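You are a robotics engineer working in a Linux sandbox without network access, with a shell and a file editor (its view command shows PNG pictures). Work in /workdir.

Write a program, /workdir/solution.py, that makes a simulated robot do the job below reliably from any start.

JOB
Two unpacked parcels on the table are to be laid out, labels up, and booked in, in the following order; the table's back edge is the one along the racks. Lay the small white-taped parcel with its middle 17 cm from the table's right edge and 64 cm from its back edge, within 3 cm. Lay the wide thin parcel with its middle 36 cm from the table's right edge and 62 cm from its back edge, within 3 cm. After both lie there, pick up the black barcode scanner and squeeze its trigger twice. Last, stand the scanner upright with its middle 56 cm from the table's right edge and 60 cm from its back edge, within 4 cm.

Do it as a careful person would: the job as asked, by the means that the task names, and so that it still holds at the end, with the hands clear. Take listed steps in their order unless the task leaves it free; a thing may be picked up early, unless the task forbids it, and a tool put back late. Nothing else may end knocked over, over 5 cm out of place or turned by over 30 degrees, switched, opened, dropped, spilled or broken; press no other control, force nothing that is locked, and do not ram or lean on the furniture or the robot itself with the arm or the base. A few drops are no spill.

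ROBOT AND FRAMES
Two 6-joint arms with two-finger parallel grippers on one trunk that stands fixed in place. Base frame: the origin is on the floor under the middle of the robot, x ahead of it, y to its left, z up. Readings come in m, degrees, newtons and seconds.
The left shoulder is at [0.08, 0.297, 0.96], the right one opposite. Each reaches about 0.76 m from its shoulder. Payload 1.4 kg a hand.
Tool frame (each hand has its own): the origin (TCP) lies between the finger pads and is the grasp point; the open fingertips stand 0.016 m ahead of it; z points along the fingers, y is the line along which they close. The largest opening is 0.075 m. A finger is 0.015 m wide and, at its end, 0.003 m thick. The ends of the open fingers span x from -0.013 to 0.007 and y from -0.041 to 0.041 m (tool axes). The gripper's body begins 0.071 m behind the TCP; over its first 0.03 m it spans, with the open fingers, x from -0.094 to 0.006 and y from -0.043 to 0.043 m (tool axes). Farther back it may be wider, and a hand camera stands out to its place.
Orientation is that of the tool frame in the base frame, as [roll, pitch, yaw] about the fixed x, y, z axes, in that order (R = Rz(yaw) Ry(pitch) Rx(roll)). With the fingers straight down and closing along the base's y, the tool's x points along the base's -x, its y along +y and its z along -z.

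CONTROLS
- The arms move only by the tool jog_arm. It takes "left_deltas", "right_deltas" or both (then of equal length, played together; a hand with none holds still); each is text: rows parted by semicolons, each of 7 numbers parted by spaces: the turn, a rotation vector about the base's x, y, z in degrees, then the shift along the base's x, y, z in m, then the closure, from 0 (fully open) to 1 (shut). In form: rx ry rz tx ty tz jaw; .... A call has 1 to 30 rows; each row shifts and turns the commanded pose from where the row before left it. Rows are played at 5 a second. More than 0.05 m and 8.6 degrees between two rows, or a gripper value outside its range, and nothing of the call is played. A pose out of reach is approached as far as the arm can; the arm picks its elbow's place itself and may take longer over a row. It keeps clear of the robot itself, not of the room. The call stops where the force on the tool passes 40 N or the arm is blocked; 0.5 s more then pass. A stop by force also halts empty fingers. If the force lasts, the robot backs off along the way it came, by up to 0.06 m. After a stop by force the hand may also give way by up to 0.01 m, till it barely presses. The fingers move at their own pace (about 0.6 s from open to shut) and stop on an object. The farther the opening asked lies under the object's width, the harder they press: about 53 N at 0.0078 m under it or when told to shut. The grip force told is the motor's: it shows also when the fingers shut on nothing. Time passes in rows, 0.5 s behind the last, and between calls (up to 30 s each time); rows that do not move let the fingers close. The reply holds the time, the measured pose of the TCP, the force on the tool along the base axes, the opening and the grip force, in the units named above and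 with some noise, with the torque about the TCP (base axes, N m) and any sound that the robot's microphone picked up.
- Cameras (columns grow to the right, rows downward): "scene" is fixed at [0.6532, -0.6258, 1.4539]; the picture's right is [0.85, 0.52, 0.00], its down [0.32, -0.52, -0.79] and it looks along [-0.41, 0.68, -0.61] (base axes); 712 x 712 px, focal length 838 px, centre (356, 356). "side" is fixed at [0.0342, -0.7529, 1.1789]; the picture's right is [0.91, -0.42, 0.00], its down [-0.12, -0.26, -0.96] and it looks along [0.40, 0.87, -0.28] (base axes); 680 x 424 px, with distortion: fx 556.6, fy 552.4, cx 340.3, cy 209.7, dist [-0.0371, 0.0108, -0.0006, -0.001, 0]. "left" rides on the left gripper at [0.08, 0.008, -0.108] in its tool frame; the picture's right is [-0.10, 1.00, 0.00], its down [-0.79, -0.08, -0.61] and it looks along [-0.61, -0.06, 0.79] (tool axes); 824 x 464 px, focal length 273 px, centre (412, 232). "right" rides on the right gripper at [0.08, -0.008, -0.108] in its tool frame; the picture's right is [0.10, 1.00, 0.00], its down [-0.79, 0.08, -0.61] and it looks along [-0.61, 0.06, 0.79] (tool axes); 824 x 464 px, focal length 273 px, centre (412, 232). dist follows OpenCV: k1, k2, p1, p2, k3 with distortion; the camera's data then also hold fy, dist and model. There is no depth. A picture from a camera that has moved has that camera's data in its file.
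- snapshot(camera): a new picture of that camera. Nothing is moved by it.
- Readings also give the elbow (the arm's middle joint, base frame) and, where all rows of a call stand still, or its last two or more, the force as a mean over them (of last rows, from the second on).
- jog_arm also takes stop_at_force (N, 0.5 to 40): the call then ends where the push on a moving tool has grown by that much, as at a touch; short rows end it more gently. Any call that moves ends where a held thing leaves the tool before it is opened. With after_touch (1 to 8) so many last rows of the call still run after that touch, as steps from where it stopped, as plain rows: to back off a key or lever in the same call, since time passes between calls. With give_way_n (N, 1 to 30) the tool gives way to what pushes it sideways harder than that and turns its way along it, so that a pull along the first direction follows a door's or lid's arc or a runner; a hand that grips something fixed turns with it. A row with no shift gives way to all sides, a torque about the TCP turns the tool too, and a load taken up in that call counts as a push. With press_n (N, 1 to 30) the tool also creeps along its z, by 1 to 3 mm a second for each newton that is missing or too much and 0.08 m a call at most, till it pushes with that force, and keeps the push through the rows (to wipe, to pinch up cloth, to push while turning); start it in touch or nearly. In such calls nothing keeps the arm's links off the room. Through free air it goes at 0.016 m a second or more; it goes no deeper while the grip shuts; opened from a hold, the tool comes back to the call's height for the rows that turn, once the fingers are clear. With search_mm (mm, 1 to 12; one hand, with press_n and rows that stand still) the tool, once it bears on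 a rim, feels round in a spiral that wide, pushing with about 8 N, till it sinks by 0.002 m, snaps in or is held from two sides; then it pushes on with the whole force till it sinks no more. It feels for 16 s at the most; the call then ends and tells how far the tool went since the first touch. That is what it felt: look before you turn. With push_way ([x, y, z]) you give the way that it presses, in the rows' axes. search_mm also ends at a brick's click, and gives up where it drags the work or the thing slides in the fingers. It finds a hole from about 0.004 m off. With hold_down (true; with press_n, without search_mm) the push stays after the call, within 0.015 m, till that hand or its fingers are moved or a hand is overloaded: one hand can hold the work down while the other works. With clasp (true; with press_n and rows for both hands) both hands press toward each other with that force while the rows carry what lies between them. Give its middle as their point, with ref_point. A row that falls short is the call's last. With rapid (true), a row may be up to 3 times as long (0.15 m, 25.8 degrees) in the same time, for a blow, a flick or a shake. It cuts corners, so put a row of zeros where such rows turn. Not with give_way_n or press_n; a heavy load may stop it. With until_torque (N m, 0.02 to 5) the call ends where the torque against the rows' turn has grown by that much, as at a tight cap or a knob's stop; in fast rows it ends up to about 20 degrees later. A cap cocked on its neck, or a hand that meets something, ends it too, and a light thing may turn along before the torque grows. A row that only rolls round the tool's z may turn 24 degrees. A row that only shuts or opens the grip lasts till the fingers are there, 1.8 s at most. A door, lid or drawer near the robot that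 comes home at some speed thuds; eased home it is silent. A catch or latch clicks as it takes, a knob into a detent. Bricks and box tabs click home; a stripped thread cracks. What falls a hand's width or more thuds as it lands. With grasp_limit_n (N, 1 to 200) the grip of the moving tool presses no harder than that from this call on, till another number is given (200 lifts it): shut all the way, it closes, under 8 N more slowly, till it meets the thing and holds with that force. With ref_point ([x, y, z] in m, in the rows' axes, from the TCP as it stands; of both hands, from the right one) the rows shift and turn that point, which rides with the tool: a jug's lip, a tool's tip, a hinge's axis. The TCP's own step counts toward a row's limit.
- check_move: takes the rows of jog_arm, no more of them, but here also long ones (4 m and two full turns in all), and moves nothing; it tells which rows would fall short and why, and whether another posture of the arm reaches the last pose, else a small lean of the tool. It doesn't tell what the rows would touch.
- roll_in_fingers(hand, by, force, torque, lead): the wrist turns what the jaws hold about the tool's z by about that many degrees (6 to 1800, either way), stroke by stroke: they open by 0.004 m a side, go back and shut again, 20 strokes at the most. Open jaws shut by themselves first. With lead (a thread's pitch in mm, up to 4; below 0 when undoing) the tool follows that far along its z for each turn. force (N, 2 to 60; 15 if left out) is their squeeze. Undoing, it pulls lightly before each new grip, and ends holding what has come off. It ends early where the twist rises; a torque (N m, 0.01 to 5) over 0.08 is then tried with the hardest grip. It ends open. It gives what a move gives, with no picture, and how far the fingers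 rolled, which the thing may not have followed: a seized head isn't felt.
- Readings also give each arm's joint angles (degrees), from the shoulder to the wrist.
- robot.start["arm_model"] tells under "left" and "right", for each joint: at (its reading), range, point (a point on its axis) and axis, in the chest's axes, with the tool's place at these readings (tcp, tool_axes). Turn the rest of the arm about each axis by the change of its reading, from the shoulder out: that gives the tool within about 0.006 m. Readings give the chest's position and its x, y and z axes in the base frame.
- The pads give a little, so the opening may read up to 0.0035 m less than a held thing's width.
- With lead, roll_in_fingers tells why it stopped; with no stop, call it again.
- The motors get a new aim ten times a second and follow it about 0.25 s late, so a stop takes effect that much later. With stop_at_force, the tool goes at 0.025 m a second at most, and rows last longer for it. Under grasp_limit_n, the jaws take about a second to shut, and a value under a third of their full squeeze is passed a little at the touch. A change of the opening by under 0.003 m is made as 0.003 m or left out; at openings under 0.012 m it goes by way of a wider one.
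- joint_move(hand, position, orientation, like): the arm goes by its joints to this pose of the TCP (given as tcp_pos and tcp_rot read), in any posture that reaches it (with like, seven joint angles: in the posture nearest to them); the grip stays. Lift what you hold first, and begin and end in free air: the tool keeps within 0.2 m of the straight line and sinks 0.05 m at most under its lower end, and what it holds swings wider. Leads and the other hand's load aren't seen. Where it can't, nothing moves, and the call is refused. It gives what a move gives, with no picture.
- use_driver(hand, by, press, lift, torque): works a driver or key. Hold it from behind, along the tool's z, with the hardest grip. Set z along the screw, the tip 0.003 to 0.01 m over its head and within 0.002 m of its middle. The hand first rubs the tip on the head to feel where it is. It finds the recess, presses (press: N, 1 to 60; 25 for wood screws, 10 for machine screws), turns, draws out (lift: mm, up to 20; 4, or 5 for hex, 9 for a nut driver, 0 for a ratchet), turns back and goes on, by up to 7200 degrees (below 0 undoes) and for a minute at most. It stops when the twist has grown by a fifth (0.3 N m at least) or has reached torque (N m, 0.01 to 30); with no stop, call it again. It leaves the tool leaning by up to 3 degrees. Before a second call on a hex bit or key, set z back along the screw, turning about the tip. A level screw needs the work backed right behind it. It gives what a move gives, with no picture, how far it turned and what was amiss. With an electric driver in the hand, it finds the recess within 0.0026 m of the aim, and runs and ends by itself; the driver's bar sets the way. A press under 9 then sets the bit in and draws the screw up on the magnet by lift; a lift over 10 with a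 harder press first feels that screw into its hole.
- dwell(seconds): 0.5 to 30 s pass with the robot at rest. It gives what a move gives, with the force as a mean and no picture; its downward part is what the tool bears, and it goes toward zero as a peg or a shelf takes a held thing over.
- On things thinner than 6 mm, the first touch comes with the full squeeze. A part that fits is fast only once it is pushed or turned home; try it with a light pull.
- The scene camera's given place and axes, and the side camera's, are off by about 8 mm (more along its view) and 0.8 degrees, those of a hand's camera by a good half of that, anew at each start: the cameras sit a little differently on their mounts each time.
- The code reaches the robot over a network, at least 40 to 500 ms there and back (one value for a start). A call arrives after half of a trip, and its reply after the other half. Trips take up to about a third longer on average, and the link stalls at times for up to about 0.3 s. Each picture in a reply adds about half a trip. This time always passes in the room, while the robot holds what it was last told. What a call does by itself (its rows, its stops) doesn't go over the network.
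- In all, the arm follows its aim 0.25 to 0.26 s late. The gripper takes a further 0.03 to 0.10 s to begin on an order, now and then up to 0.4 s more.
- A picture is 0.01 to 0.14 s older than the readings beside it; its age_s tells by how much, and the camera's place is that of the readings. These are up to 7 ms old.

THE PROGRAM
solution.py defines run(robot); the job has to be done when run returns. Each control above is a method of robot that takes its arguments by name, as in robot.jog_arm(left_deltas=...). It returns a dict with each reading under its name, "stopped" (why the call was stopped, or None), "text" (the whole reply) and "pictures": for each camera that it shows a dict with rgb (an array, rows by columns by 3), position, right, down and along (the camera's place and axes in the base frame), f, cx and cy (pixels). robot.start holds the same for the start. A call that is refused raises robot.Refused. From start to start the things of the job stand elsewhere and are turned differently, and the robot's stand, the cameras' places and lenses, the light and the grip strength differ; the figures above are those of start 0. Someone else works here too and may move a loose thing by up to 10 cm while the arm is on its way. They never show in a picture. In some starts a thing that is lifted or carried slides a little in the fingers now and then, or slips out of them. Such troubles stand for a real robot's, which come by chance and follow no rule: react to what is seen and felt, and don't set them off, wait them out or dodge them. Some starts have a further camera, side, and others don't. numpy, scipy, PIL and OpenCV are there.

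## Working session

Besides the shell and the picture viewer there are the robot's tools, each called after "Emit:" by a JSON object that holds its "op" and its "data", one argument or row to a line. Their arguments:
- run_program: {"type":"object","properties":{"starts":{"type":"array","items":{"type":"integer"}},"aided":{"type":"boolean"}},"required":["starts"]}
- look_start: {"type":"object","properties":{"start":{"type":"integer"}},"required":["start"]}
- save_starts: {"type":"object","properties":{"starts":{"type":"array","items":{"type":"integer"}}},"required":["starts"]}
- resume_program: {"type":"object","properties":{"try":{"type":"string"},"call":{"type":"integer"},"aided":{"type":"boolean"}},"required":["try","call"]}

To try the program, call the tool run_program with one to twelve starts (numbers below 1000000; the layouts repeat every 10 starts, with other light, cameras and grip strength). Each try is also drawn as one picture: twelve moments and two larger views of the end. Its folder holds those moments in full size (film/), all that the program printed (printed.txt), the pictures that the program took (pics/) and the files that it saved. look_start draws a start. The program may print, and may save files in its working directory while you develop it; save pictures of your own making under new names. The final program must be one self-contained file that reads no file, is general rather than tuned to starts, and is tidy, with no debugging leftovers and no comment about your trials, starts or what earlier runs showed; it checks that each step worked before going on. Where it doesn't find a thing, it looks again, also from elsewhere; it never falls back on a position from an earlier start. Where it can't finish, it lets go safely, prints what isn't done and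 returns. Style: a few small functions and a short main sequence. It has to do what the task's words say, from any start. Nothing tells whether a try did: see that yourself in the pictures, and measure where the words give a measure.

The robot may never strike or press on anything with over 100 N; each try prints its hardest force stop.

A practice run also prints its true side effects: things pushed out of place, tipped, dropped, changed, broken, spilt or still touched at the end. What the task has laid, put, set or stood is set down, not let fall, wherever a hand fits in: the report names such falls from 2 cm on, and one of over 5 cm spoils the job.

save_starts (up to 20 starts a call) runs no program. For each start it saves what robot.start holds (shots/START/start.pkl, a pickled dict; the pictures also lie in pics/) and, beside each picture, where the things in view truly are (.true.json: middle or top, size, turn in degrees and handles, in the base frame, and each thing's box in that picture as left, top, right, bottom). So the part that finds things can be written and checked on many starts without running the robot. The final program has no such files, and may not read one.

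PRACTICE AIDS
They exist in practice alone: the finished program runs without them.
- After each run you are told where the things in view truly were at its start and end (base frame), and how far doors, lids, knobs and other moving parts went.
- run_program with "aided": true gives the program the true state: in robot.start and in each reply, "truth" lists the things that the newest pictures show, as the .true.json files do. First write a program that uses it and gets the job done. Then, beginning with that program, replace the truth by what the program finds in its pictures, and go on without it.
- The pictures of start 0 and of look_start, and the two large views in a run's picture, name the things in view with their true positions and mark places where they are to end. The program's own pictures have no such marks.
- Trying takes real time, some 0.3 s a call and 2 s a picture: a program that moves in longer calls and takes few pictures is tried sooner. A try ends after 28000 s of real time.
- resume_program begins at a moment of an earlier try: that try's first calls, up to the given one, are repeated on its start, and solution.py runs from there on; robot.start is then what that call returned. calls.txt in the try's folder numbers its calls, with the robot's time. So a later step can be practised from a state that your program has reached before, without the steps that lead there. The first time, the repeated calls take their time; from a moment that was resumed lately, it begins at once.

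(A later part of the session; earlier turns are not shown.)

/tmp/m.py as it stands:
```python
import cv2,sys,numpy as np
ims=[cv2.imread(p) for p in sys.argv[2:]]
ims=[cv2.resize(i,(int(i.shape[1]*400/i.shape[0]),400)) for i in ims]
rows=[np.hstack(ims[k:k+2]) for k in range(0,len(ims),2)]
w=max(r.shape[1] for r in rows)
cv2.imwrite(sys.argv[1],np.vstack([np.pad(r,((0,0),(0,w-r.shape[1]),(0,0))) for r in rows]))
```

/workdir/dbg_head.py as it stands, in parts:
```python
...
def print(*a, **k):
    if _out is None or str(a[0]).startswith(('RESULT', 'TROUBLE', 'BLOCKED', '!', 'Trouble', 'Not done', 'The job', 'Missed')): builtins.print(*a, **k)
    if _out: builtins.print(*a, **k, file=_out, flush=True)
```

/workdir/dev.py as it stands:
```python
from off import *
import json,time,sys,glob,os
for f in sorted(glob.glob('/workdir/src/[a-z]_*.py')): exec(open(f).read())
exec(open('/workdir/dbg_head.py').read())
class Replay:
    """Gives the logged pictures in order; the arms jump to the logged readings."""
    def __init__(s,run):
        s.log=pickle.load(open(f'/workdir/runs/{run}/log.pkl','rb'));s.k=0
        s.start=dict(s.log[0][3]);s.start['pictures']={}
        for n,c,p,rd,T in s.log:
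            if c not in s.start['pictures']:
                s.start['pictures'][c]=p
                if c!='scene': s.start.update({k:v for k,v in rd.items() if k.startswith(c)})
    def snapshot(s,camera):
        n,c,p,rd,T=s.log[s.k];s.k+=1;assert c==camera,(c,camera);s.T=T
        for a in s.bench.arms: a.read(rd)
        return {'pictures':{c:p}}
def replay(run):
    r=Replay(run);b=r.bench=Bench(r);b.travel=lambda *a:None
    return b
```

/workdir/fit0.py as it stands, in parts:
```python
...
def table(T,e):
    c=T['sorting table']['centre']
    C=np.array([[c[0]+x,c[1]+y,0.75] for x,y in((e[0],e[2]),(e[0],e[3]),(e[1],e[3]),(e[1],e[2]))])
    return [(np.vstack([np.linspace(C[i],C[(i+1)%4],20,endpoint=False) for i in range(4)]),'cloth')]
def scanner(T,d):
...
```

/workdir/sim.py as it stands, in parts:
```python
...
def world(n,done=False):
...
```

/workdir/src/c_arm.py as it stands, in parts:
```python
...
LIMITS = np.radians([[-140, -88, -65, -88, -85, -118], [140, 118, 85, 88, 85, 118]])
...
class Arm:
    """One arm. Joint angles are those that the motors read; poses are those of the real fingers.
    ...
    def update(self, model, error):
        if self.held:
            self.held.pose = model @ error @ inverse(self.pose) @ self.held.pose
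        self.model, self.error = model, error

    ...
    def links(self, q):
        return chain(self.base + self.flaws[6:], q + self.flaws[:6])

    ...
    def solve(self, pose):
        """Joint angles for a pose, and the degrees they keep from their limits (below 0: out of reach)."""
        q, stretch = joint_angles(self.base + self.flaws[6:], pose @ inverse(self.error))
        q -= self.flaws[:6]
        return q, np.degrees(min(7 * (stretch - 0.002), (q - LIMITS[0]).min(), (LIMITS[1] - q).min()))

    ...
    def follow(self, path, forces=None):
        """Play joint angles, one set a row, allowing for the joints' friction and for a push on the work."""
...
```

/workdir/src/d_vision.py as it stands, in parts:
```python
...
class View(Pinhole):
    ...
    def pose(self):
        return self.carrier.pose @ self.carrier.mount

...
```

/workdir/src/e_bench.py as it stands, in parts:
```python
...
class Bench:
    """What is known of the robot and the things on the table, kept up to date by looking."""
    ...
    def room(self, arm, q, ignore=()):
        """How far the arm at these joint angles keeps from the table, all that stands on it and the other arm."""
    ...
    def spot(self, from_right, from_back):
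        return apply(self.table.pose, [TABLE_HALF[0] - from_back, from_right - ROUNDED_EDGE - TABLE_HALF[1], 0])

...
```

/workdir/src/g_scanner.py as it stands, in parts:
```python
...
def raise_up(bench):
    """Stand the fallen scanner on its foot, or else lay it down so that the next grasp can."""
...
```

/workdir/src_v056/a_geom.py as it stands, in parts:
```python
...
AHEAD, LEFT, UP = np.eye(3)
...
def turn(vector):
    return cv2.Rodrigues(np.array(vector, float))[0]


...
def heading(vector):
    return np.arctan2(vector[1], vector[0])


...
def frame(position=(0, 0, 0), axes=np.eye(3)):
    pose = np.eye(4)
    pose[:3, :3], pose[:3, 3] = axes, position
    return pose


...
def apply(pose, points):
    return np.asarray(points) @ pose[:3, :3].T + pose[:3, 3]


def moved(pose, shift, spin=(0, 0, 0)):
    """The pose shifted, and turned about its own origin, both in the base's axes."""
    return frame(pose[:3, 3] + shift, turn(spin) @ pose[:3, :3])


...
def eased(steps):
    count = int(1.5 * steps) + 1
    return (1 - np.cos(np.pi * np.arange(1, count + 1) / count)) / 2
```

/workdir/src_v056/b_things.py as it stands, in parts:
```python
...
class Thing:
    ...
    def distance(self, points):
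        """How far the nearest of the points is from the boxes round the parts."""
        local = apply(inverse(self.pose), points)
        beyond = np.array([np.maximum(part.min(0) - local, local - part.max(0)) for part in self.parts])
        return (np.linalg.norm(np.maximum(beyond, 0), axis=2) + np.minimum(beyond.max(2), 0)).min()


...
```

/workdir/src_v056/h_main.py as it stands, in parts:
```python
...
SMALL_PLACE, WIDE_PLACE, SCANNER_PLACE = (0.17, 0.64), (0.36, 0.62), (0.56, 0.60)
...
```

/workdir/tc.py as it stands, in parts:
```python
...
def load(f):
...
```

```bash
cd /workdir; for s in 70 72 73 75 81 87 88 94; do echo "=== $s"; grep -v "^   look\|STROKE\|held share" runs/058_start$s/full.txt | sed -n '2,$p' | cut -c1-150 | grep -v "OFF right" | awk '/OFF/{printf "%s", substr($0,11); o=1; next} {if(o)print ""; o=0; print}' | cut -c1-260; done
```

```text
=== 70
 [  2.   -0.8 -92.1] [0.3 0.  0.9] [  2.2  -1.8 -71.8] [-0.1  0.2  0.6] [  1.4   0.7 -58.5] [ 0.2  0.3 -0. ] [ -0.7  -0.1 -42.1] [ 0.1 -0.  -0.2]
SEIZE True 0.0655 [ -6.   3.  20.  37.   9. -17.] sc err [-4  5 -1] tilt 2/2
LIFTED 0.0655 [ -6.   3.  20.  37.   9. -17.]
! FORCED fall -90 [0.3383 0.9411 0.    ]
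Trouble: the scanner has slipped out of the fingers
  BESTFIT 3 scann 0.8 sc err [-6  6  0] tilt 88/88
SURVEY True wide [-3  6] 0.1 | small [-5  5] -0.2 | scanner [-6  6] 1.3 | table [-4  4] 0.0
! RAISE rest [3] [0.5195 0.4185 0.7808] sc err [-6  6  0] tilt 88/88
 [  2.9   5.4 -85.5] [-0.9  0.3  0.6] [  1.6   1.2 -72.6] [-0.2  0.2  0.5] [ -0.3  -1.2 -60.8] [ 0.3 -0.  -0.3] [ -0.5  -1.1 -38.8] [ 0.1  0.1 -0. ]
SEIZE True 0.0352 [  2.  41.  -5.  40.  39. -67.] sc err [-4  0  0] tilt 88/88
DOWN [0.4    0.4408 0.8076] [ 0.1685 -0.9851  0.0346]
! RAISE rest [3] [0.4144 0.3464 0.7759] sc err [-6 11 -5] tilt 88/88
 [ -2.7   2.2 -98.6] [-1.6  0.9  0.8] [  1.7  -0.3 -72.3] [-0.1 -0.2  0.2] [  0.5  -0.2 -59.8] [-0.3 -0.1  0.2] [ -0.1   0.1 -40.7] [ 0.5 -0.1  0. ]
SEIZE True 0.0355 [   3.   31.   10.   58.   28. -100.] sc err [-8 12 -5] tilt 88/88
DOWN [0.4196 0.3481 0.7805] [-0.0061  0.0018  1.    ]
Trouble: the left arm finds no free way
Trouble: the left arm finds no free way
Trouble: the left arm finds no free way
Trouble: the left arm finds no free way
Not done: squeeze the trigger twice, stand the scanner on its place, check the result
calls 200 time 376.2
=== 72
 [  2.4  -8.3 -95.3] [ 1.6  0.8 -0.1] [ -2.1  -2.4 -73.9] [ 0.3 -0.7 -0.1] [ -0.3  -0.  -58.6] [-0.1 -0.1  0.2] [ -0.4   1.3 -41.1] [-0.3  0.1  0.1]
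SEIZE True 0.0655 [  3.  40. -33.  42.  12. -11.] sc err [4 1 0] tilt 1/1
LIFTED 0.0655 [  3.  40. -33.  42.  12. -11.]
! FORCED fall -81 [-0.3024  0.9532  0.    ]
Trouble: the scanner has slipped out of the fingers
  BESTFIT 3 scann 0.89 sc err [3 4 0] tilt 88/88
SURVEY True wide [2 4] -0.2 | small [1 3] -0.4 | scanner [3 4] 0.9 | table [2 6] -0.1
! RAISE rest [3] [0.6353 0.4958 0.7808] sc err [3 4 0] tilt 88/88
 [ -0.7  -0.7 -89.9] [ 1.3 -0.5 -0.7] [  2.1  -3.7 -70.9] [ 0.1  0.2 -0.3] [  1.1   1.8 -61.9] [-0.   0.1 -0.2] [ -1.2   0.9 -39.9] [-0.  -0.1 -0. ]
Trouble: the left hand is held up on its way
DOWN [0.5834 0.1509 0.778 ] [ 0.0002 -0.0024  1.    ]
SURVEY True wide [3 6] -0.2 | small [2 5] -0.3 | scanner [2 4] -0.7 | table [2 7] -0.1
 [  0.4   1.2 -90. ] [0.6 0.2 0.8] [  5.1   0.5 -71.5] [-0.2  0.7  0.5] [ -0.1  -1.  -59.5] [ 0.3 -0.  -0. ] [ -0.7  -1.5 -41.2] [-0.1 -0.   0.3]
SEIZE True 0.0655 [-19.  29. -16.  36.   8.  -6.] sc err [2 4 1] tilt 1/1
LIFTED 0.0655 [-19.  29. -16.  36.   8.  -6.]
Squeezed the trigger.
PINCH True (0.0547, 17.1) [ 28.  59. -29.  21.  59. 107.]
Squeezed the trigger.
PINCH True (0.054, 17.4) [ 28.  59. -29.  21.  59. 107.]
DOWN [0.5816 0.1488 0.7768] [0.0089 0.0032 1.    ]
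SURVEY True wide [1 7] 0.0 | small [0 6] -0.0 | scanner [0 6] 0.1 | table [0 8] -0.1
The job is done.
calls 262 time 544.6
=== 73
SWING
 [   0.8    4.4 -160. ] [0.7 0.4 0.7] [ -1.8   4.3 -80.8] [-0.1 -0.6  0.2] [  0.1   0.6 -29. ] [ 0.3 -0.   0. ] [  5.5  -1.1 -88.7] [ 0.4 -0.9  1.1] [ -1.    3.  -71.7] [-0.5  0.2  0.4] [  0.2  -0.7 -59.7] [0.1 0.  0.5] [ -0.4   1.2 -39.5] [-0.4  0.  -0.3]
SEIZE True 0.0655 [-17.  35. -26.  61.  36. -63.] sc err [-18 -15  40] tilt 1/17
LIFTED 0.0655 [-17.  35. -26.  61.  36. -63.]
! FORCED fall 2 [0.2171 0.9761 0.    ]
Trouble: the left hand is held up on its way
  BESTFIT 2 scann 0.71 sc err [-4  1  0] tilt 13/14
Trouble: the left hand cannot put the scanner on its place
DOWN [0.5424 0.2685 0.7607] [-0.0745  0.2195  0.9728]
BLOCKED left None ['left hand out of reach, approached as far as the arm can: row 2 (row 2: joint 4 at its end (1 is at the shoulder); short by 0.005 
BLOCKED left None ['left hand out of reach, approached as far as the arm can: row 1 (row 1: joint 4 at its end (1 is at the shoulder); short by 0.006 
BLOCKED left None ['left hand out of reach, approached as far as the arm can: row 1 (row 1: joint 4 at its end (1 is at the shoulder); short by 0.005 
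Trouble: the left arm cannot reach far enough
SURVEY True wide [-4  5] -0.1 | small [-5  3] 0.5 | scanner [-6  5] -0.5 | table [-7  3] 0.2
SWING
 [   0.3   -0.9 -162.6] [ 0.1 -0.1  0.8] [  1.3  -2.  -79.3] [ 0.3 -0.2  0. ] [ -1.4   1.  -29.4] [ 0.3 -0.5  0. ] [  2.3  -0.1 -89.6] [0.8 0.1 0.5] [ -1.5   0.2 -72.5] [ 0.  -0.6 -0.2] [ -1.   -0.7 -61.3] [ 0.3 -0.2 -0.3] [ -0.7   0.4 -38.3] [0.2 0.  0.1]
SEIZE True 0.0655 [ -9.  25.  -9.  42.  25. -36.] sc err [-2  5 19] tilt 2/2
LIFTED 0.0655 [ -9.  25.  -9.  42.  25. -36.]
Trouble: the scanner has slid in the fingers
DOWN [0.5721 0.1469 0.7789] [ 0.0078 -0.0019  1.    ]
SURVEY True wide [-3  5] 0.1 | small [-4  3] 0.5 | scanner [-2  4] -0.0 | table [-4  2] -0.0
 [  2.    0.5 -88.3] [-0.2  1.   0.6] [ -1.9  -0.1 -71.4] [ 0.  -0.2 -0.2] [  1.1   0.4 -58.9] [-0.1  0.  -0.1] [ -0.7  -0.9 -42.2] [0.2 0.3 0.4]
Trouble: the scanner has slipped out of the fingers
  BESTFIT 3 scann 0.87 sc err [-1 -1 -1] tilt 86/85
SURVEY True wide [-2  3] -0.3 | small [-5  1] 0.3 | scanner [-1 -1] -0.1 | table [-2 -1] -0.4
! RAISE rest [1] [0.7593 0.0744 0.8029] sc err [-1 -1 -1] tilt 86/85
Trouble: no hand can get at the fallen scanner
  BESTFIT 3 scann 0.88 sc err [-1  0 -1] tilt 86/85
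SURVEY True wide [-2  3] -0.3 | small [-5  2] 0.2 | scanner [-1  0] -0.1 | table [-2 -1] -0.4
! RAISE rest [1] [0.7594 0.0747 0.8029] sc err [-1  0 -1] tilt 86/85
Trouble: no hand can get at the fallen scanner
  BESTFIT 3 scann 0.87 sc err [-1  0 -1] tilt 86/85
SURVEY True wide [-2  4] -0.3 | small [-5  2] 0.3 | scanner [-1  0] -0.1 | table [-2  0] -0.4
Not done: squeeze the trigger twice, stand the scanner on its place
calls 342 time 686.6
=== 75
! approach broke off small 66.6
SWING
 [  -0.6   -2.8 -160.4] [-0.8 -0.1 -0.6] [ -2.1   0.1 -81.2] [-0.4 -0.7  0.5] [ -1.1   1.3 -30.4] [0.7 0.8 0.1] [  0.7  -0.6 -96.4] [1.1 0.5 0.2] [  0.4  -1.  -71.6] [-0.1 -0.4 -0.1] [  0.    0.1 -58. ] [-0.3  0.  -0.1] [ -1.1  -0.2 -40.8] [-0.   0.1  0.3]
SEIZE True 0.0655 [ -6.  22.  -8.  66.  39. -80.] sc err [-1  3  0] tilt 1/1
LIFTED 0.0655 [ -6.  22.  -8.  66.  39. -80.]
! FORCED fall -72 [ 0.8414 -0.5404  0.    ]
Trouble: the scanner has slipped out of the fingers
  BESTFIT 3 scann 0.82 sc err [-2  3  0] tilt 88/88
SURVEY True wide [1 2] 0.5 | small [1 2] -0.5 | scanner [-2  3] 1.4 | table [-2  7] 0.3
! RAISE rest [3] [0.5214 0.2279 0.7808] sc err [-2  3  0] tilt 88/88
 [ -0.2  -1.  -88.7] [0.8 0.6 0.4] [  0.    1.8 -73.4] [-0.2  0.  -0.2] [ -0.6   0.5 -60. ] [-0.1 -0.   0.1] [ -0.9  -0.2 -40. ] [0.3 0.1 0.2]
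SEIZE True 0.0355 [  1.  24.  23.   6. -34.  45.] sc err [-3  2  0] tilt 88/88
DOWN [0.5183 0.3458 0.8067] [ 0.0042 -0.9994  0.0337]
! RAISE rest [3] [0.5204 0.2491 0.7812] sc err [-3  2  0] tilt 88/88
 [ -0.8  -0.3 -87.3] [ 0.2 -0.4  0.1] [  1.1   0.4 -72.8] [ 0.2 -0.   0. ] [  0.1  -1.4 -60.2] [ 0.5  0.2 -0.1] [ -1.4  -0.6 -41.1] [-0.2 -0.1 -0.1]
SEIZE True 0.0355 [ -10.   46.  -18.   63.   31. -100.] sc err [-4  2  2] tilt 88/88
DOWN [0.5195 0.251  0.7799] [ 0.0023 -0.005   1.    ]
 [ -0.8   4.2 -94.2] [-0.7 -0.4  0. ] [  2.   -2.  -72.3] [0.3 0.4 0.6] [  0.2   1.  -59.7] [-0.   0.1 -0. ] [  1.4  -0.9 -40.8] [ 0.  -0.1 -0.1]
Trouble: the scanner has slipped out of the fingers
SURVEY True wide [1 2] 0.5 | small [0 2] -0.6 | scanner [-3  3] 0.0 | table [-3  7] 0.4
 [  2.4  -2.5 -88.6] [0.6 0.2 0.5] [  1.    0.5 -70.6] [-0.2  0.4  0.1] [  0.7  -0.2 -60.6] [ 0.2  0.2 -0.2] [  1.2   0.7 -39. ] [0.1 0.4 0.2]
SEIZE True 0.0655 [ -8.  19.  -1.  29.  11. -12.] sc err [-3  2  0] tilt 0/0
LIFTED 0.0655 [ -8.  19.  -1.  29.  11. -12.]
Squeezed the trigger.
PINCH True (0.0518, 17.5) [ 23.  59. -23.  19.  68. 105.]
Squeezed the trigger.
PINCH True (0.0511, 17.6) [ 23.  59. -23.  20.  67. 105.]
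DOWN [0.5804 0.0987 0.78  ] [-0.0032  0.0014  1.    ]
SURVEY True wide [1 3] 0.7 | small [1 3] 0.1 | scanner [-1  3] -0.0 | table [-3  7] 0.4
The job is done.
calls 379 time 684.5
=== 81
 [  6.7   4.9 -93.2] [-1.5 -1.1  0.4] [ -0.2  -0.3 -71.1] [-0.2  0.  -0.3] [ -0.3  -0.6 -60.2] [-0.  -0.1 -0.2] [ -0.4   1.6 -42.4] [0.2 0.3 0.1]
SEIZE True 0.0655 [ -5.  25. -10.  71. -33.  73.] sc err [-2 -1 -1] tilt 2/1
LIFTED 0.0655 [ -5.  25. -10.  71. -33.  73.]
! FORCED fall -4 [-0.3341  0.9425  0.    ]
Trouble: the scanner has slipped out of the fingers
  BESTFIT 3 scann 0.75 sc err [-1 -3  0] tilt 86/86
SURVEY True wide [-1 -2] 0.2 | small [-1 -1] 0.5 | scanner [-1 -3] 0.3 | table [-3  2] 0.2
! RAISE rest [1] [0.4538 0.1716 0.8029] sc err [-1 -3  0] tilt 86/86
 [  2.9  -1.6 -90.5] [0.  1.  0.1] [  1.3  -0.5 -71.4] [ 0.1  0.3 -0.2] [  0.1   0.8 -58. ] [ 1.1  0.1 -0.5] [ -0.5  -1.4 -40.2] [-0.1 -0.2  0.4]
Trouble: the scanner has slipped out of the fingers
  BESTFIT 3 scann 0.81 sc err [-1 -2  0] tilt 86/86
SURVEY True wide [-1 -1] 0.1 | small [-1  1] 0.4 | scanner [-1 -2] 0.4 | table [-2  3] 0.1
! RAISE rest [1] [0.4609 0.1567 0.8029] sc err [-1 -2  0] tilt 86/86
 [  2.    2.2 -92.6] [-1.   0.5  0.8] [  1.5   0.1 -70.4] [ 0.5  0.2 -0.1] [ -0.4   1.7 -57.7] [ 1.2 -0.4 -0.4] [ -2.9   0.9 -41.9] [-0.9 -0.5  0.4]
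SEIZE True 0.032 [-20.  36.  -5.  48.  -9.  35.] sc err [-1 -1  0] tilt 85/85
DOWN [0.471  0.2978 0.783 ] [-0.0038  0.0033  1.    ]
 [  1.7   4.4 -97.5] [-0.6  0.7  1.3] [ -1.6   1.8 -70.7] [-0.2 -0.2  0. ] [  1.4   0.3 -61.1] [-0.2 -0.2 -0. ] [  0.2  -0.2 -39.9] [-1.2  0.1 -1. ]
SEIZE True 0.0659 [  7.  28. -13.  68. -40.  71.] sc err [-4  3 -9] tilt 1/0
LIFTED 0.0659 [  7.  28. -13.  68. -40.  71.]
Squeezed the trigger.
PINCH True (0.0518, 17.7) [ 30.  52. -18.  35.  64. 103.]
Squeezed the trigger.
PINCH True (0.0515, 17.7) [ 30.  52. -18.  35.  64. 104.]
DOWN [0.5312 0.1488 0.7806] [-0.0027 -0.0037  1.    ]
SURVEY True wide [ 2 -1] 0.5 | small [ 2 -1] 0.6 | scanner [ 0 -2] -0.2 | table [-1  1] 0.3
The job is done.
calls 294 time 567.3
=== 87
 [  0.2  -1.4 -90.2] [0.3 0.4 0. ] [  0.1  -0.6 -72.5] [-0.1 -0.1  0. ] [ -0.7  -2.2 -61.1] [ 0.4  0.  -0.1] [ -1.   -0.7 -39.1] [ 0.3 -0.1  0.2]
SEIZE True 0.0657 [-2. 17.  2. 32. -1.  2.] sc err [-1 -1  4] tilt 0/3
LIFTED 0.0657 [-2. 17.  2. 32. -1.  2.]
! FORCED fall 191 [-0.8821 -0.4711  0.    ]
Trouble: the scanner has slipped out of the fingers
  BESTFIT 3 scann 0.87 sc err [-1 -1  0] tilt 103/103
SURVEY True wide [-2 -1] -0.7 | small [-4 -2] -0.3 | scanner [-1 -1] 179.9 | table [-1 -3] -0.3
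! RAISE rest [2] [0.4624 0.2236 0.7848] sc err [-1 -1  0] tilt 103/103
 [ -1.9  -2.3 -88.3] [-0.3  0.1  0.5] [ -0.3  -1.6 -72.4] [-0.  -0.1 -0.2] [  0.3  -0.3 -60.1] [-0.   0.3 -0.1] [ -1.7  -0.4 -40.9] [ 0.3 -0.1 -0.1]
SEIZE True 0.0322 [-16.  21.  25.  14.  21. -33.] sc err [0 0 0] tilt 102/102
DOWN [0.4699 0.2917 0.7785] [0.0032 0.004  1.    ]
 [   6.6    0.4 -102. ] [-0.6  0.2  1. ] [ -2.4  -0.3 -73.3] [-0.1 -0.   0.4] [  0.5   1.4 -57.6] [ 0.4 -0.1  1. ] [  0.4  -0.7 -41.1] [ 0.2  0.1 -0.3]
SEIZE True 0.0657 [ 10.  23. -10.  68. -36.  79.] sc err [-4  4 -5] tilt 1/1
LIFTED 0.0657 [ 10.  23. -10.  68. -36.  79.]
Trouble: the scanner has slipped out of the fingers
SURVEY True wide [1 1] -0.8 | small [-1  0] -0.5 | scanner [3 1] -1.3 | table [ 2 -1] -0.4
 [  2.    4.9 -86.8] [ 1.4  0.4 -0.6] [  1.2   0.1 -72.8] [ 0.2 -0.   0. ] [ -0.1   0.2 -60.4] [ 0.1  0.1 -0. ] [  1.9  -4.8 -39.8] [0.8 0.6 0.2]
Trouble: the scanner has slipped out of the fingers
SURVEY True wide [1 1] -0.8 | small [-2  0] -0.4 | scanner [2 1] -0.7 | table [2 0] -0.4
 [  0.4   2.5 -88.9] [0.9 0.4 0.2] [  0.6  -0.1 -73.1] [-0.4 -0.2 -0.5] [ -1.1  -1.  -59.7] [-0.  -0.1 -0. ] [ -0.   -0.1 -40.5] [-0.1 -0.2  0.3]
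SEIZE True 0.0657 [  8.  23.  -9.  67. -36.  77.] sc err [2 1 0] tilt 1/2
LIFTED 0.0657 [  8.  23.  -9.  67. -36.  77.]
Squeezed the trigger.
PINCH True (0.053, 21.3) [ 31.  55. -11.   9.  70. 110.]
Squeezed the trigger.
PINCH True (0.0527, 20.8) [ 30.  55. -11.  10.  70. 110.]
DOWN [0.5327 0.1452 0.7808] [-0.0026 -0.0035  1.    ]
SURVEY True wide [1 2] -0.6 | small [-2  1] -0.4 | scanner [3 0] -0.8 | table [3 0] -0.5
The job is done.
calls 344 time 793.7
=== 88
 [  1.4  -0.9 -86.9] [1.4 0.7 1.2] [  0.3   0.3 -69.7] [ 0.1 -0.4  0.3] [ -0.5  -0.4 -59.2] [-0.1 -0.   0.7] [  0.    0.7 -42.9] [-0.2  0.2 -0. ]
SEIZE True 0.0657 [ -1.  -3.  24.  39. -27.  29.] sc err [2 4 0] tilt 2/2
LIFTED 0.0657 [ -1.  -3.  24.  39. -27.  29.]
! FORCED fall -83 [-0.2403 -0.9707  0.    ]
Trouble: the scanner has slipped out of the fingers
  BESTFIT 3 scann 0.85 sc err [2 6 0] tilt 88/88
SURVEY True wide [3 6] -0.3 | small [2 5] -0.0 | scanner [2 6] 1.2 | table [ 2 10] 0.2
! RAISE rest [3] [0.3713 0.1212 0.7808] sc err [2 6 0] tilt 88/88
 [  1.9   1.1 -90.6] [ 0.4 -0.1  0.5] [  0.7  -0.3 -71.1] [ 0.2 -0.2  0.3] [ -1.    1.2 -58.4] [-0.2 -0.2 -0.2] [ -2.2  -1.2 -40.4] [-0.1 -0.1 -0.4]
SEIZE True 0.0355 [-33.  32.   9.  60.  25. -99.] sc err [3 2 0] tilt 88/88
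  BESTFIT 2 scann 0.59 sc err [-5  9  2] tilt 88/88
  BESTFIT 2 scann 0.71 sc err [ 0  5 -2] tilt 7/8
DOWN [0.4734 0.253  0.7833] [-0.0016  0.0028  1.    ]
Trouble: the left arm finds no free way
SURVEY True wide [4 6] -0.3 | small [4 6] 0.0 | scanner [4 6] -0.4 | table [ 4 11] 0.1
 [  0.1  -1.2 -87.7] [0.8 0.6 0.1] [ -0.4   1.7 -72.1] [-0.2 -0.2 -0.3] [  0.6   0.2 -58.6] [-0.1  0.2 -0.2] [ -1.3  -0.1 -40.1] [ 0.1 -0.1  0. ]
SEIZE True 0.0655 [ -3.   5.  18.  33. -13.   9.] sc err [5 5 0] tilt 2/2
LIFTED 0.0655 [ -3.   5.  18.  33. -13.   9.]
Squeezed the trigger.
PINCH True (0.0538, 17.2) [ 25.  52. -17.  36.  61. 107.]
Squeezed the trigger.
PINCH True (0.0527, 16.6) [ 25.  53. -17.  36.  61. 107.]
DOWN [0.5355 0.1044 0.7817] [-0.0074 -0.0006  1.    ]
SURVEY True wide [5 6] -0.2 | small [4 6] 0.2 | scanner [4 5] -0.2 | table [4 9] 0.1
The job is done.
calls 288 time 579.7
=== 94
SURVEY True wide [12  2] -0.9 | small [9 2] -0.9 | scanner [13  1] -0.4 | table [12  0] -0.7
! approach broke off wide  119.0
 [  2.8  -9.2 -89. ] [ 1.3  0.3 -0.1] [ -0.4  -0.9 -73.5] [ 0.1 -0.2  0.2] [ -0.6   1.  -60.3] [ 0.  -0.2 -0. ] [  0.6  -0.9 -41.5] [-0.1  0.3 -0.1]
SEIZE True 0.0655 [-5. 17.  3. 33.  8. -2.] sc err [11  1  3] tilt 0/2
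LIFTED 0.0655 [-5. 17.  3. 33.  8. -2.]
! FORCED fall -105 [ 0.0474 -0.9989  0.    ]
Trouble: the scanner has slipped out of the fingers
  BESTFIT 3 scann 0.84 sc err [11  0  0] tilt 88/88
SURVEY True wide [7 1] -1.4 | small [3 0] -0.8 | scanner [11  0] 0.2 | table [11  0] -0.9
! RAISE rest [3] [0.5243 0.2565 0.7808] sc err [11  0  0] tilt 88/88
 [ -0.3   0.4 -90.8] [0.  0.  0.8] [  1.9   0.4 -71.4] [ 0.3 -0.   0.6] [  0.9   0.4 -59.1] [ 0.1  0.  -0.2] [  0.8   0.3 -40.7] [-0.1 -0.1  0.1]
SEIZE True 0.0366 [ -10.   38.   -2.   48.   35. -101.] sc err [ 9 -4  0] tilt 88/88
DOWN [0.4364 0.2992 0.7807] [0.0006 0.0003 1.    ]
 [   1.2    9.7 -103.7] [-0.6  1.1 -0.1] [  0.9  -0.1 -71.4] [-0.7  0.4 -0.7] [  0.6  -1.4 -60.4] [ 0.4 -0.4  0.8] [  1.3   0.2 -39.8] [ 0.1  0.2 -0.1]
SEIZE True 0.0659 [-3.  3. 21. 31.  4.  3.] sc err [ 6  9 26] tilt 3/2
LIFTED 0.0659 [-3.  3. 21. 31.  4.  3.]
Trouble: the scanner has slid in the fingers
DOWN [0.4894 0.1482 0.7787] [ 0.0037 -0.0034  1.    ]
SURVEY True wide [7 2] -1.2 | small [4 1] -0.7 | scanner [10  1] -0.9 | table [11  1] -0.8
 [  2.2   1.5 -90.1] [-0.   0.3  0.8] [  1.4   0.2 -72.3] [0.1 0.5 0.3] [  1.    0.  -58.8] [0.1 0.2 0.2] [ -0.3   0.2 -39.7] [ 0.1 -0.1  0.6]
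SEIZE True 0.0659 [-21.  21.  -1.  35.   4.   3.] sc err [10  2  0] tilt 2/2
LIFTED 0.0659 [-21.  21.  -1.  35.   4.   3.]
Squeezed the trigger.
PINCH True (0.0525, 19.6) [ 30.  57. -18.  29.  70. 104.]
Squeezed the trigger.
PINCH True (0.0522, 18.8) [ 30.  57. -18.  28.  70. 104.]
DOWN [0.4905 0.1471 0.78  ] [0.0016 0.0014 1.    ]
SURVEY True wide [7 4] -1.1 | small [4 3] -0.6 | scanner [10  2] -0.6 | table [11  3] -0.8
The job is done.
calls 326 time 588.1
```

```bash
cd /workdir; cat t_fall.py; cat rl.py; python3 /tmp/m.py view/f70.png $(ls runs/058_start70/film/*.png | tail -2)
```

```text
from sim import *
import builtins, collections, dev
rng=np.random.default_rng(int(sys.argv[1])); res=collections.Counter()
def _grip(self,opening,*a,**k):
    self.opening=(.064 if B.scanner.upright else .035) if k.get('grasp_limit_n')==200 else .05 if k else opening;return True
Arm.grip=_grip
steps=[]
def spy(name):
    old=getattr(dev,name)
    def new(*a,**k): steps.append(name[:2]); return old(*a,**k)
    setattr(dev,name,new)
spy('raise_up');spy('swing_round')
for it in range(int(sys.argv[2])):
    n=rng.integers(10); B=b=world(n,True); sc=b.scanner; goal=b.spot(*SCANNER_PLACE)
    foot=sc.pose[:3,3]+rng.uniform(0,1)**2*(goal+[-0.1,-0.02,0]-sc.pose[:3,3])+np.r_[rng.normal(0,0.02,2),0]
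    k=rng.choice([1,2,3,4],p=[.4,.1,.25,.25]); yaw=heading(foot-b.left.base)+rng.uniform(-1.2,1.2)+np.pi*(rng.random()<0.25)+rng.normal(0,0.3)
    level=frame(foot,turn(UP*yaw)); d=(level@sc.rests[k])[:3,2]*[1,1,0]
    sc.pose=moved(level,d*rng.uniform(0.12,0.17))@sc.rests[k]
    P=apply(sc.pose,sc.points); b.sack.pose=b.table.pose
    if P[:,0].min()<b.table.pose[0,3]-0.4075-0.02 or b.wide.distance(P)<0 or b.sack.distance(P)<-0.02: continue
    p0=sc.place; steps.clear()
    b.sight=lambda *a:True
    try:
        for _ in range(4):
            if sc.upright: break
            dev.raise_up(b)
        ok=sc.upright and (b.choose(grasps(b,goal),ignore=[sc])[1] is not None and 'ok' or 'ok+swing') or 'loop'
    except Trouble as t: ok=str(t)
    res[ok,len(steps)]+=1
    if not ok.startswith('ok'): builtins.print(n,k,p0[:2].round(2),'r %.2f'%length((p0-b.left.base)[:2]),'head az',round(np.degrees((heading(d)-heading(p0-b.left.base)+np.pi)%(2*np.pi)-np.pi)),ok,steps,'wide %.3f sack %.3f'%(b.wide.distance(P),b.sack.distance(P)),flush=True)
builtins.print(res)
from rs import *
G = globals()
num = lambda f: int(os.path.basename(f).split('_')[0]); cam = lambda f: os.path.basename(f)[:-4].split('_')[1]
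def groups(run):
    F = sorted([f for f in glob.glob(f'/workdir/runs/{run}/pics/*.png') if num(f)], key=num)[2:]; out = []
    for f in F:
        if cam(f) == 'scene': out.append([f])
        else: out[-1].append(f)
    return out
def is_survey(g): return len(g) == 3 and num(g[1]) > num(g[0]) + 1
def park(a): a.q = a.solve(tool_pose([0.17, 0.55 * a.sign, 1.02], 66 * a.sign, 10))[0]; a.update(a.links(a.q)[-1], a.error)
def opening_of(f):
    im = cv2.imread(f); h, w = im.shape[:2]
    return 0.0 if im[int(h * 0.62):int(h * 0.68), w // 2 - 45:w // 2 + 45].mean() < 60 else 0.075
def step(b, g, show=None, opening=None):
    r = b.robot; last = []
    if is_survey(g):
        views = views_of(b, g, [opening_of(f) for f in g[1:]]); known = {x: x.pose for x in (b.camera, *b.arms, b.table, b.scanner, *b.parcels)}
        ok = b.recognise(views)
        if show: overlay(b, views, show)
        if ok: [a.learn() for a in b.arms]
        else:
            for x, p in known.items(): x.pose = p
        return ok
    arms = [getattr(b, cam(f)) for f in g[1:]]
    for a in b.arms:
        if a not in arms: park(a)
    for a, f in zip(arms, g[1:]): a.read(r.reading(a.side, pic(f), opening_of(f) if opening is None else opening))
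    P = {cam(f): pic(f) for f in g}; r.snapshot = lambda camera: {'pictures': P}
    old = b.view; b.view = lambda *a: last.append(old(*a)) or last[-1]
    seen = b.look(*arms)
    if arms and TARGET(b, g) not in seen: LOG.append('HANDS'); LOG.append(str(b.confirm(TARGET(b, g), arms)))
    del b.view, r.snapshot
    if show: overlay(b, last, show)
    b.last_views = last
    return [t.name[:5] for t in seen]
LOG = []
def TARGET(b, g):
    a = getattr(b, cam(g[1])); return min(b.things, key=lambda t: t.distance(a.pose[None, :3, 3]))
def spy():
    of, ol = G['fit'], G['locate']; import dev
    def fit_(*a, **k): s = of(*a, **k); LOG.append('fit ' + ' '.join(f'{t.name[:2]}{v:.2f}' for t, v in s.items())); return s
    def locate_(v, t, spots, *a, **k): s = ol(v, t, spots, *a, **k); LOG.append(f'{t.name[:2]}{"*" * (len(spots) > 1)}{s[0]:.2f}'); return s
    dev.fit, dev.locate = fit_, locate_
if __name__ == '__main__':
    run = sys.argv[1]; b = setup(run); spy(); a, z = int(sys.argv[2]), int(sys.argv[3])
    for k, g in enumerate(groups(run)):
        n = num(g[0])
        if n > z: break
        LOG.clear(); res = step(b, g, f'view/l{n}.png' if n >= a else None)
        builtins.print(n, [cam(f)[0] for f in g], res, ' '.join(LOG[-7:] if is_survey(g) else LOG), '|', *[t.place[:2].round(3) for t in b.things], round(np.degrees(heading(b.scanner.pose[:3, 0]))), flush=True)
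```

View /workdir/view/f70.png

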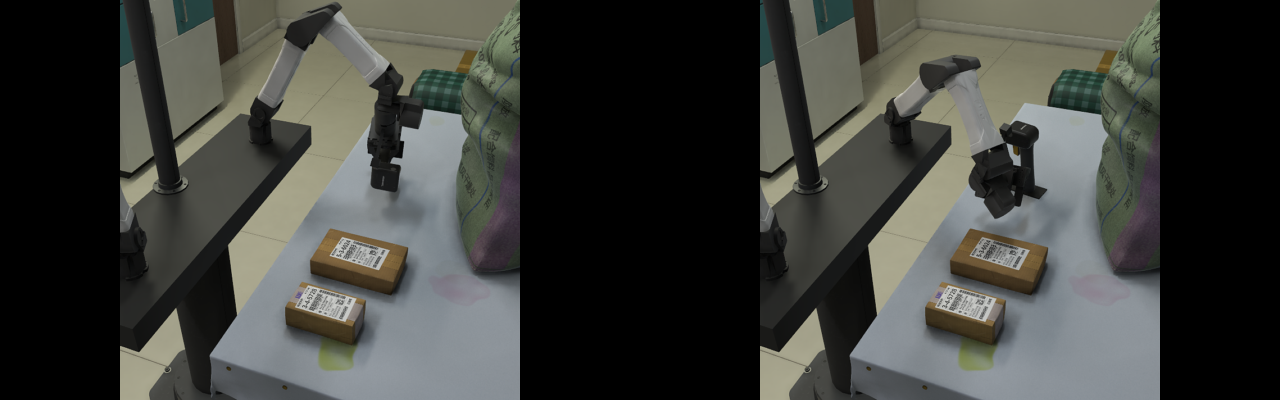

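```bash
cd /workdir; cat sim.py; (OMP_NUM_THREADS=1 python3 t_fall.py 1 60 > f0.txt 2>&1 &); OMP_NUM_THREADS=1 python3 t_fall.py 2 60 > f1.txt 2>&1; sleep 10; cat f0.txt f1.txt
```

```text
from dev import *
LAY=[((.489,.018),(.434,.138),(.449,.277,-79),(.674,.27)),((.403,-.161),(.432,.045),(.452,.193,-173),(.724,.22)),((.485,-.134),(.551,.136),(.634,.361,-72),(.774,.22)),
((.548,-.072),(.46,.068),(.555,.222,-178),(.774,.22)),((.342,.032),(.45,.159),(.494,.279,95),(.674,.22)),((.456,-.145),(.556,.11),(.518,.32,-171),(.774,.17)),
((.514,-.131),(.486,.039),(.488,.39,20),(.674,.22)),((.472,.011),(.544,.16),(.504,.288,86),(.724,.22)),((.506,-.173),(.43,.091),(.385,.253,48),(.724,.17)),((.369,-.039),(.362,.089),(.448,.437,18),(.674,.22))]
def _follow(self,path,forces=None):
    self.q=path[-1];self.update(self.links(self.q)[-1],self.error);return True
def _grip(self,opening,*a,**k):
    self.opening=.064 if k.get('grasp_limit_n')==200 else .05 if k else opening;return True
Arm.follow=_follow;Arm.grip=_grip
def world(n,done=False):
    b=Bench(Fake(n));b.robot.T={};s,w,c,t=LAY[n]
    b.table.pose=frame([*t,.75]);b.small.pose=frame([*s,.75]);b.wide.pose=frame([*w,.75])
    b.scanner.pose=frame([*c[:2],.75],turn(UP*np.radians(c[2]-90)))
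    if done: b.small.pose=frame(b.spot(.17,.64));b.wide.pose=frame(b.spot(.36,.62))
    b.look=lambda *a:b.things
    for a in b.arms: a.q=a.solve(tool_pose([0.17,0.55*a.sign,1.02],66*a.sign,10))[0];a.update(a.links(a.q)[-1],a.error)
    return b
8 4 [0.52 0.24] r 0.46 head az 64 the left arm finds no free way ['ra', 'ra'] wide 0.178 sack 0.067
8 3 [0.36 0.09] r 0.37 head az -81 the left arm finds no free way ['ra'] wide 0.051 sack 0.243
2 2 [0.5  0.35] r 0.45 head az -177 the left arm finds no free way ['ra'] wide 0.302 sack 0.122
3 4 [0.48 0.26] r 0.43 head az 110 the left arm finds no free way ['ra'] wide 0.143 sack 0.183
6 3 [0.52 0.23] r 0.46 head az -77 the left arm finds no free way ['ra'] wide 0.127 sack 0.053
8 4 [0.47 0.31] r 0.41 head az 65 the left arm finds no free way ['ra', 'ra'] wide 0.246 sack 0.125
Counter({('ok', 2): 14, ('ok', 1): 7, ('the left arm finds no free way', 1): 4, ('the left arm finds no free way', 2): 2, ('ok+swing', 1): 1})
8 3 [0.45 0.09] r 0.44 head az -36 the left arm finds no free way ['ra', 'ra'] wide 0.042 sack 0.143
5 4 [0.54 0.25] r 0.49 head az 82 the left arm finds no free way ['ra'] wide 0.189 sack 0.113
4 2 [0.53 0.11] r 0.50 head az -16 the left arm finds no free way ['ra', 'ra'] wide 0.029 sack 0.005
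2 3 [0.44 0.26] r 0.38 head az 113 the left arm finds no free way ['ra'] wide 0.157 sack 0.214
0 2 [0.38 0.16] r 0.35 head az -104 the left arm finds no free way ['ra'] wide 0.017 sack 0.168
2 3 [0.45 0.16] r 0.42 head az -121 the left arm finds no free way ['ra'] wide 0.066 sack 0.176
9 2 [0.53 0.35] r 0.48 head az 9 the left arm finds no free way ['ra', 'ra'] wide 0.293 sack -0.009
Counter({('ok', 2): 16, ('ok', 1): 7, ('the left arm finds no free way', 1): 4, ('the left arm finds no free way', 2): 3})
```

```bash
cd /workdir; cat > t_way.py <<'E'
from sim import *
import builtins, collections, dev, copy
rng=np.random.default_rng(int(sys.argv[1])); cases=[]
def _grip(self,opening,*a,**k):
    self.opening=(.064 if B.scanner.upright else .035) if k.get('grasp_limit_n')==200 else .05 if k else opening;return True
Arm.grip=_grip
old=Bench.travel
def travel(b,arm,goal):
    try: old(b,arm,goal)
    except Trouble as t:
        if 'free way' not in str(t): raise
        cases.append((n,arm.side,arm.q,arm.opening,bool(arm.held),goal,b.scanner.pose)); arm.follow([arm.solve(goal)[0]])
Bench.travel=travel
for it in range(int(sys.argv[2])):
    n=rng.integers(10); B=b=world(n,True); sc=b.scanner; goal=b.spot(*SCANNER_PLACE)
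    foot=sc.pose[:3,3]+rng.uniform(0,1)**2*(goal+[-0.1,-0.02,0]-sc.pose[:3,3])+np.r_[rng.normal(0,0.02,2),0]
    k=rng.choice([1,2,3,4],p=[.4,.1,.25,.25]); yaw=heading(foot-b.left.base)+rng.uniform(-1.2,1.2)+np.pi*(rng.random()<0.25)+rng.normal(0,0.3)
    level=frame(foot,turn(UP*yaw)); d=(level@sc.rests[k])[:3,2]*[1,1,0]
    sc.pose=moved(level,d*rng.uniform(0.12,0.17))@sc.rests[k]
    P=apply(sc.pose,sc.points); b.sack.pose=b.table.pose
    if P[:,0].min()<b.table.pose[0,3]-0.4075-0.02 or b.wide.distance(P)<0 or b.sack.distance(P)<-0.02: continue
    b.sight=lambda *a:True
    try:
        for _ in range(4):
            if sc.upright: break
            dev.raise_up(b)
    except Trouble as t: builtins.print(t)
pickle.dump(cases,open(f'way{sys.argv[1]}.pkl','wb')); builtins.print(len(cases))
E
(OMP_NUM_THREADS=1 python3 t_way.py 1 160 > f0.txt 2>&1 &); OMP_NUM_THREADS=1 python3 t_way.py 2 160; sleep 20; cat f0.txt
cat > t_way2.py <<'E'
from sim import *
import builtins
cases=pickle.load(open('way1.pkl','rb'))+pickle.load(open('way2.pkl','rb'))
for n,side,q0,op,held,goal,P in cases:
    b=world(n,True); arm=getattr(b,side); arm.q=q0; arm.update(arm.links(q0)[-1],arm.error); arm.opening=op; b.scanner.pose=P; arm.held=b.scanner if held else None
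    end,_=arm.solve(goal); needed=min(0.04,*(b.room(arm,q)-0.004 for q in (arm.q,end)))
    out=[]
    for name in ('late','swing','both'):
        ok=None
        for lift,fold,sw in itertools.product(np.radians(range(0,51,10)),(0,0.6,1),(0,) if name=='late' else (0.5,-0.5)):
            t=eased((np.abs(end-arm.q)@[0.5,0.5,0.4,0.3,0.3,0.15]+lift)/0.06+1)[:,None]
            share=t if name=='swing' else (1-np.cos(np.pi*np.clip(2*t-0.5,0,1)))/2
            path=np.clip(arm.q+share*(end-arm.q)-lift*np.sqrt(4*t*(1-t))*[sw,1,-fold,0,0,0],*LIMITS)
            if all(b.room(arm,q)>needed for q in path): ok=(round(np.degrees(lift)),fold,sw); break
        out.append(ok)
    builtins.print(n,held,np.degrees(q0).round(),round(needed,3),out,flush=True)
E
python3 t_way2.py
```

```text
no hand can get at the fallen scanner
21
21
8 False [-41.  59. -18.  78.  53.  55.] 0.034 [None, (30, 0, 0.5), (20, 0, 0.5)]
8 False [-41.  59. -18.  78.  53.  55.] 0.034 [None, (30, 0, 0.5), (20, 0, 0.5)]
2 False [-33.  65. -24.  78.  65.  58.] 0.019 [None, (40, 0.6, 0.5), (20, 0, 0.5)]
3 False [-31.  57. -17.  67.  56.  69.] 0.034 [None, (30, 0, 0.5), (20, 0, 0.5)]
6 False [-39.  48.   4.  71.  51.  62.] 0.032 [None, (30, 0, 0.5), (20, 0, 0.5)]
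8 False [-41.  59. -18.  78.  53.  55.] 0.034 [None, (30, 0, 0.5), (20, 0, 0.5)]
6 False [-39.  48.   4.  71.  51.  62.] 0.032 [None, (30, 0, 0.5), (20, 0, 0.5)]
2 False [-33.  65. -24.  78.  65.  58.] 0.019 [None, (40, 0.6, 0.5), (20, 0, 0.5)]
8 False [-41.  59. -18.  78.  53.  55.] 0.034 [None, (30, 0, 0.5), (20, 0, 0.5)]
3 False [-31.  57. -17.  67.  56.  69.] 0.034 [None, (30, 0, 0.5), (20, 0, 0.5)]
8 False [-41.  59. -18.  78.  53.  55.] 0.034 [None, (30, 0, 0.5), (20, 0, 0.5)]
6 False [-39.  48.   4.  71.  51.  62.] 0.032 [None, (30, 0, 0.5), (20, 0, 0.5)]
6 False [-38.  51.  -2.  73.  51.  39.] 0.032 [None, (30, 0, 0.5), (30, 0, 0.5)]
8 False [-41.  59. -18.  78.  53.  55.] 0.034 [None, (30, 0, 0.5), (20, 0, 0.5)]
3 False [-31.  57. -17.  67.  56.  69.] 0.034 [None, (30, 0, 0.5), (20, 0, 0.5)]
3 False [-31.  57. -17.  67.  56.  69.] 0.034 [None, (30, 0, 0.5), (20, 0, 0.5)]
3 False [-31.  57. -17.  67.  56.  69.] 0.034 [None, (30, 0, 0.5), (20, 0, 0.5)]
2 False [-31.  57. -17.  67.  56.  69.] 0.034 [None, (30, 0, 0.5), (20, 0, 0.5)]
2 False [-31.  57. -17.  67.  56.  69.] 0.034 [None, (30, 0, 0.5), (20, 0, 0.5)]
8 False [-41.  59. -18.  78.  53.  55.] 0.034 [None, (30, 0, 0.5), (20, 0, 0.5)]
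6 False [-42.  54.   3.  76.  59.  43.] 0.015 [None, (30, 0, 0.5), (20, 0, 0.5)]
8 False [-41.  59. -18.  78.  53.  55.] 0.034 [None, (30, 0, 0.5), (20, 0, 0.5)]
5 False [-37.  61. -25.  72.  56.  56.] 0.032 [None, (30, 0, 0.5), (20, 0, 0.5)]
4 False [-42.  54.   3.  76.  59.  43.] 0.015 [None, (30, 0, 0.5), (20, 0, 0.5)]
2 False [-31.  57. -17.  67.  56.  69.] 0.034 [None, (30, 0, 0.5), (20, 0, 0.5)]
0 False [-33.  56.  -1.  80.  59.  41.] 0.011 [(20, 0, 0), (30, 0, 0.5), (20, 0, 0.5)]
2 False [-31.  57. -17.  67.  56.  69.] 0.034 [None, (30, 0, 0.5), (20, 0, 0.5)]
9 False [-42.  54.   3.  76.  59.  43.] 0.015 [None, (30, 0, 0.5), (20, 0, 0.5)]
2 False [-31.  57. -17.  67.  56.  69.] 0.034 [None, (30, 0, 0.5), (20, 0, 0.5)]
3 False [-31.  57. -17.  67.  56.  69.] 0.034 [None, (30, 0, 0.5), (20, 0, 0.5)]
8 False [-41.  59. -18.  78.  53.  55.] 0.034 [None, (30, 0, 0.5), (20, 0, 0.5)]
8 False [-41.  59. -18.  78.  53.  55.] 0.034 [None, (30, 0, 0.5), (20, 0, 0.5)]
8 False [-41.  59. -18.  78.  53.  55.] 0.034 [None, (30, 0, 0.5), (20, 0, 0.5)]
7 False [-37.  58.  -9.  77.  62.  51.] 0.018 [None, (30, 0, 0.5), (20, 0, 0.5)]
6 False [-42.  54.   3.  76.  59.  43.] 0.015 [None, (30, 0, 0.5), (20, 0, 0.5)]
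2 False [-31.  57. -17.  67.  56.  69.] 0.034 [None, (30, 0, 0.5), (20, 0, 0.5)]
8 False [-41.  59. -18.  78.  53.  55.] 0.034 [None, (30, 0, 0.5), (20, 0, 0.5)]
8 False [-41.  59. -18.  78.  53.  55.] 0.034 [None, (30, 0, 0.5), (20, 0, 0.5)]
8 False [-41.  59. -18.  78.  53.  55.] 0.034 [None, (30, 0, 0.5), (20, 0, 0.5)]
2 False [-31.  57. -17.  67.  56.  69.] 0.034 [None, (30, 0, 0.5), (20, 0, 0.5)]
3 False [-31.  57. -17.  67.  56.  69.] 0.034 [None, (30, 0, 0.5), (20, 0, 0.5)]
7 False [-37.  58.  -9.  77.  62.  51.] 0.018 [None, (30, 0, 0.5), (20, 0, 0.5)]
```

```bash
cd /workdir; python3 - <<'E'
import pickle, numpy as np
L = pickle.load(open('/workdir/runs/058_start72/log.pkl','rb'))
for n,c,p,last,T in L:
    if 145<n<185 and c!='scene':
        o=T['barcode scanner']; print(n,c,last['left_tcp_pos'],last['left_tcp_rot'],last['left_opening'], last['left_contact_force'], o['centre'],o['tilt'],o['yaw'])
E
sed -n 160,182p runs/058_start72/calls.txt | tr '\n' ';'
```

```text
150 left [0.6269, 0.4578, 0.8225] [146.1, 22.3, 85.7] 0.0355 [0.8, 0.2, -3.9] [0.617, 0.48, 0.812] 89 0.0
156 left [0.5723, 0.1316, 0.8628] [170.6, -60.5, 56.1] 0.0355 [-1.7, 1.2, -5.1] [0.582, 0.147, 0.867] 2 -100.0
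160 left [0.5719, 0.1332, 0.8696] [168.1, -62.1, 59.0] 0.0355 [6.7, -8.1, -4.4] [0.582, 0.148, 0.874] 0 -99.0
180 left [0.3352, 0.2389, 1.0287] [177.3, 16.0, 168.0] 0.0749 [0.2, 0.9, -0.6] [0.581, 0.151, 0.846] 0 -99.0
181 right [0.3352, 0.2389, 1.0287] [177.3, 16.0, 168.0] 0.0749 [0.2, 0.9, -0.6] [0.581, 0.151, 0.846] 0 -99.0
160 304.0 s snapshot;161 306.0 s jog_arm;162 306.9 s jog_arm;163 309.6 s jog_arm;164 312.2 s jog_arm;165 315.3 s jog_arm;166 316.8 s jog_arm;167 324.0 s jog_arm;168 330.7 s jog_arm;169 336.2 s jog_arm;170 337.1 s jog_arm;171 338.3 s jog_arm;172 339.2 s jog_arm;173 340.3 s jog_arm;174 341.2 s jog_arm;175 341.4 s snapshot;176 346.3 s jog_arm;177 347.2 s jog_arm;178 352.2 s jog_arm;179 353.2 s jog_arm;180 353.4 s snapshot;181 353.8 s snapshot;182 379.3 s jog_arm;
```

```bash
cd /workdir; sed -n 138,152p runs/058_start72/calls.txt | tr '\n' ';'; python3 - <<'E'
import pickle, numpy as np
L = pickle.load(open('/workdir/runs/058_start72/log.pkl','rb'))
for n,c,p,last,T in L:
    if 135<n<152 and c!='scene':
        o=T['barcode scanner']; print(n,c,last['left_tcp_pos'],last['left_tcp_rot'],last['left_opening'], last['left_contact_force'], o['centre'],o['tilt'],o['yaw'])
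E
```

```text
138 274.8 s jog_arm;139 275.0 s snapshot;140 275.4 s snapshot;141 277.9 s jog_arm;142 278.8 s jog_arm;143 279.7 s jog_arm;144 280.6 s jog_arm;145 283.1 s jog_arm;146 285.4 s jog_arm;147 286.6 s jog_arm;148 287.6 s jog_arm;149 287.8 s snapshot;150 288.2 s snapshot;151 296.0 s jog_arm;152 298.1 s jog_arm;137 left [0.6072, 0.4963, 0.8367] [142.6, 20.2, 84.8] 0.0744 [-8.7, -3.5, 0.4] [0.632, 0.492, 0.781] 88 -77.0
140 left [0.6184, 0.4853, 0.8216] [142.3, 20.3, 84.5] 0.0744 [-6.3, -2.9, 0.6] [0.632, 0.492, 0.781] 88 -77.0
150 left [0.6269, 0.4578, 0.8225] [146.1, 22.3, 85.7] 0.0355 [0.8, 0.2, -3.9] [0.617, 0.48, 0.812] 89 0.0
```

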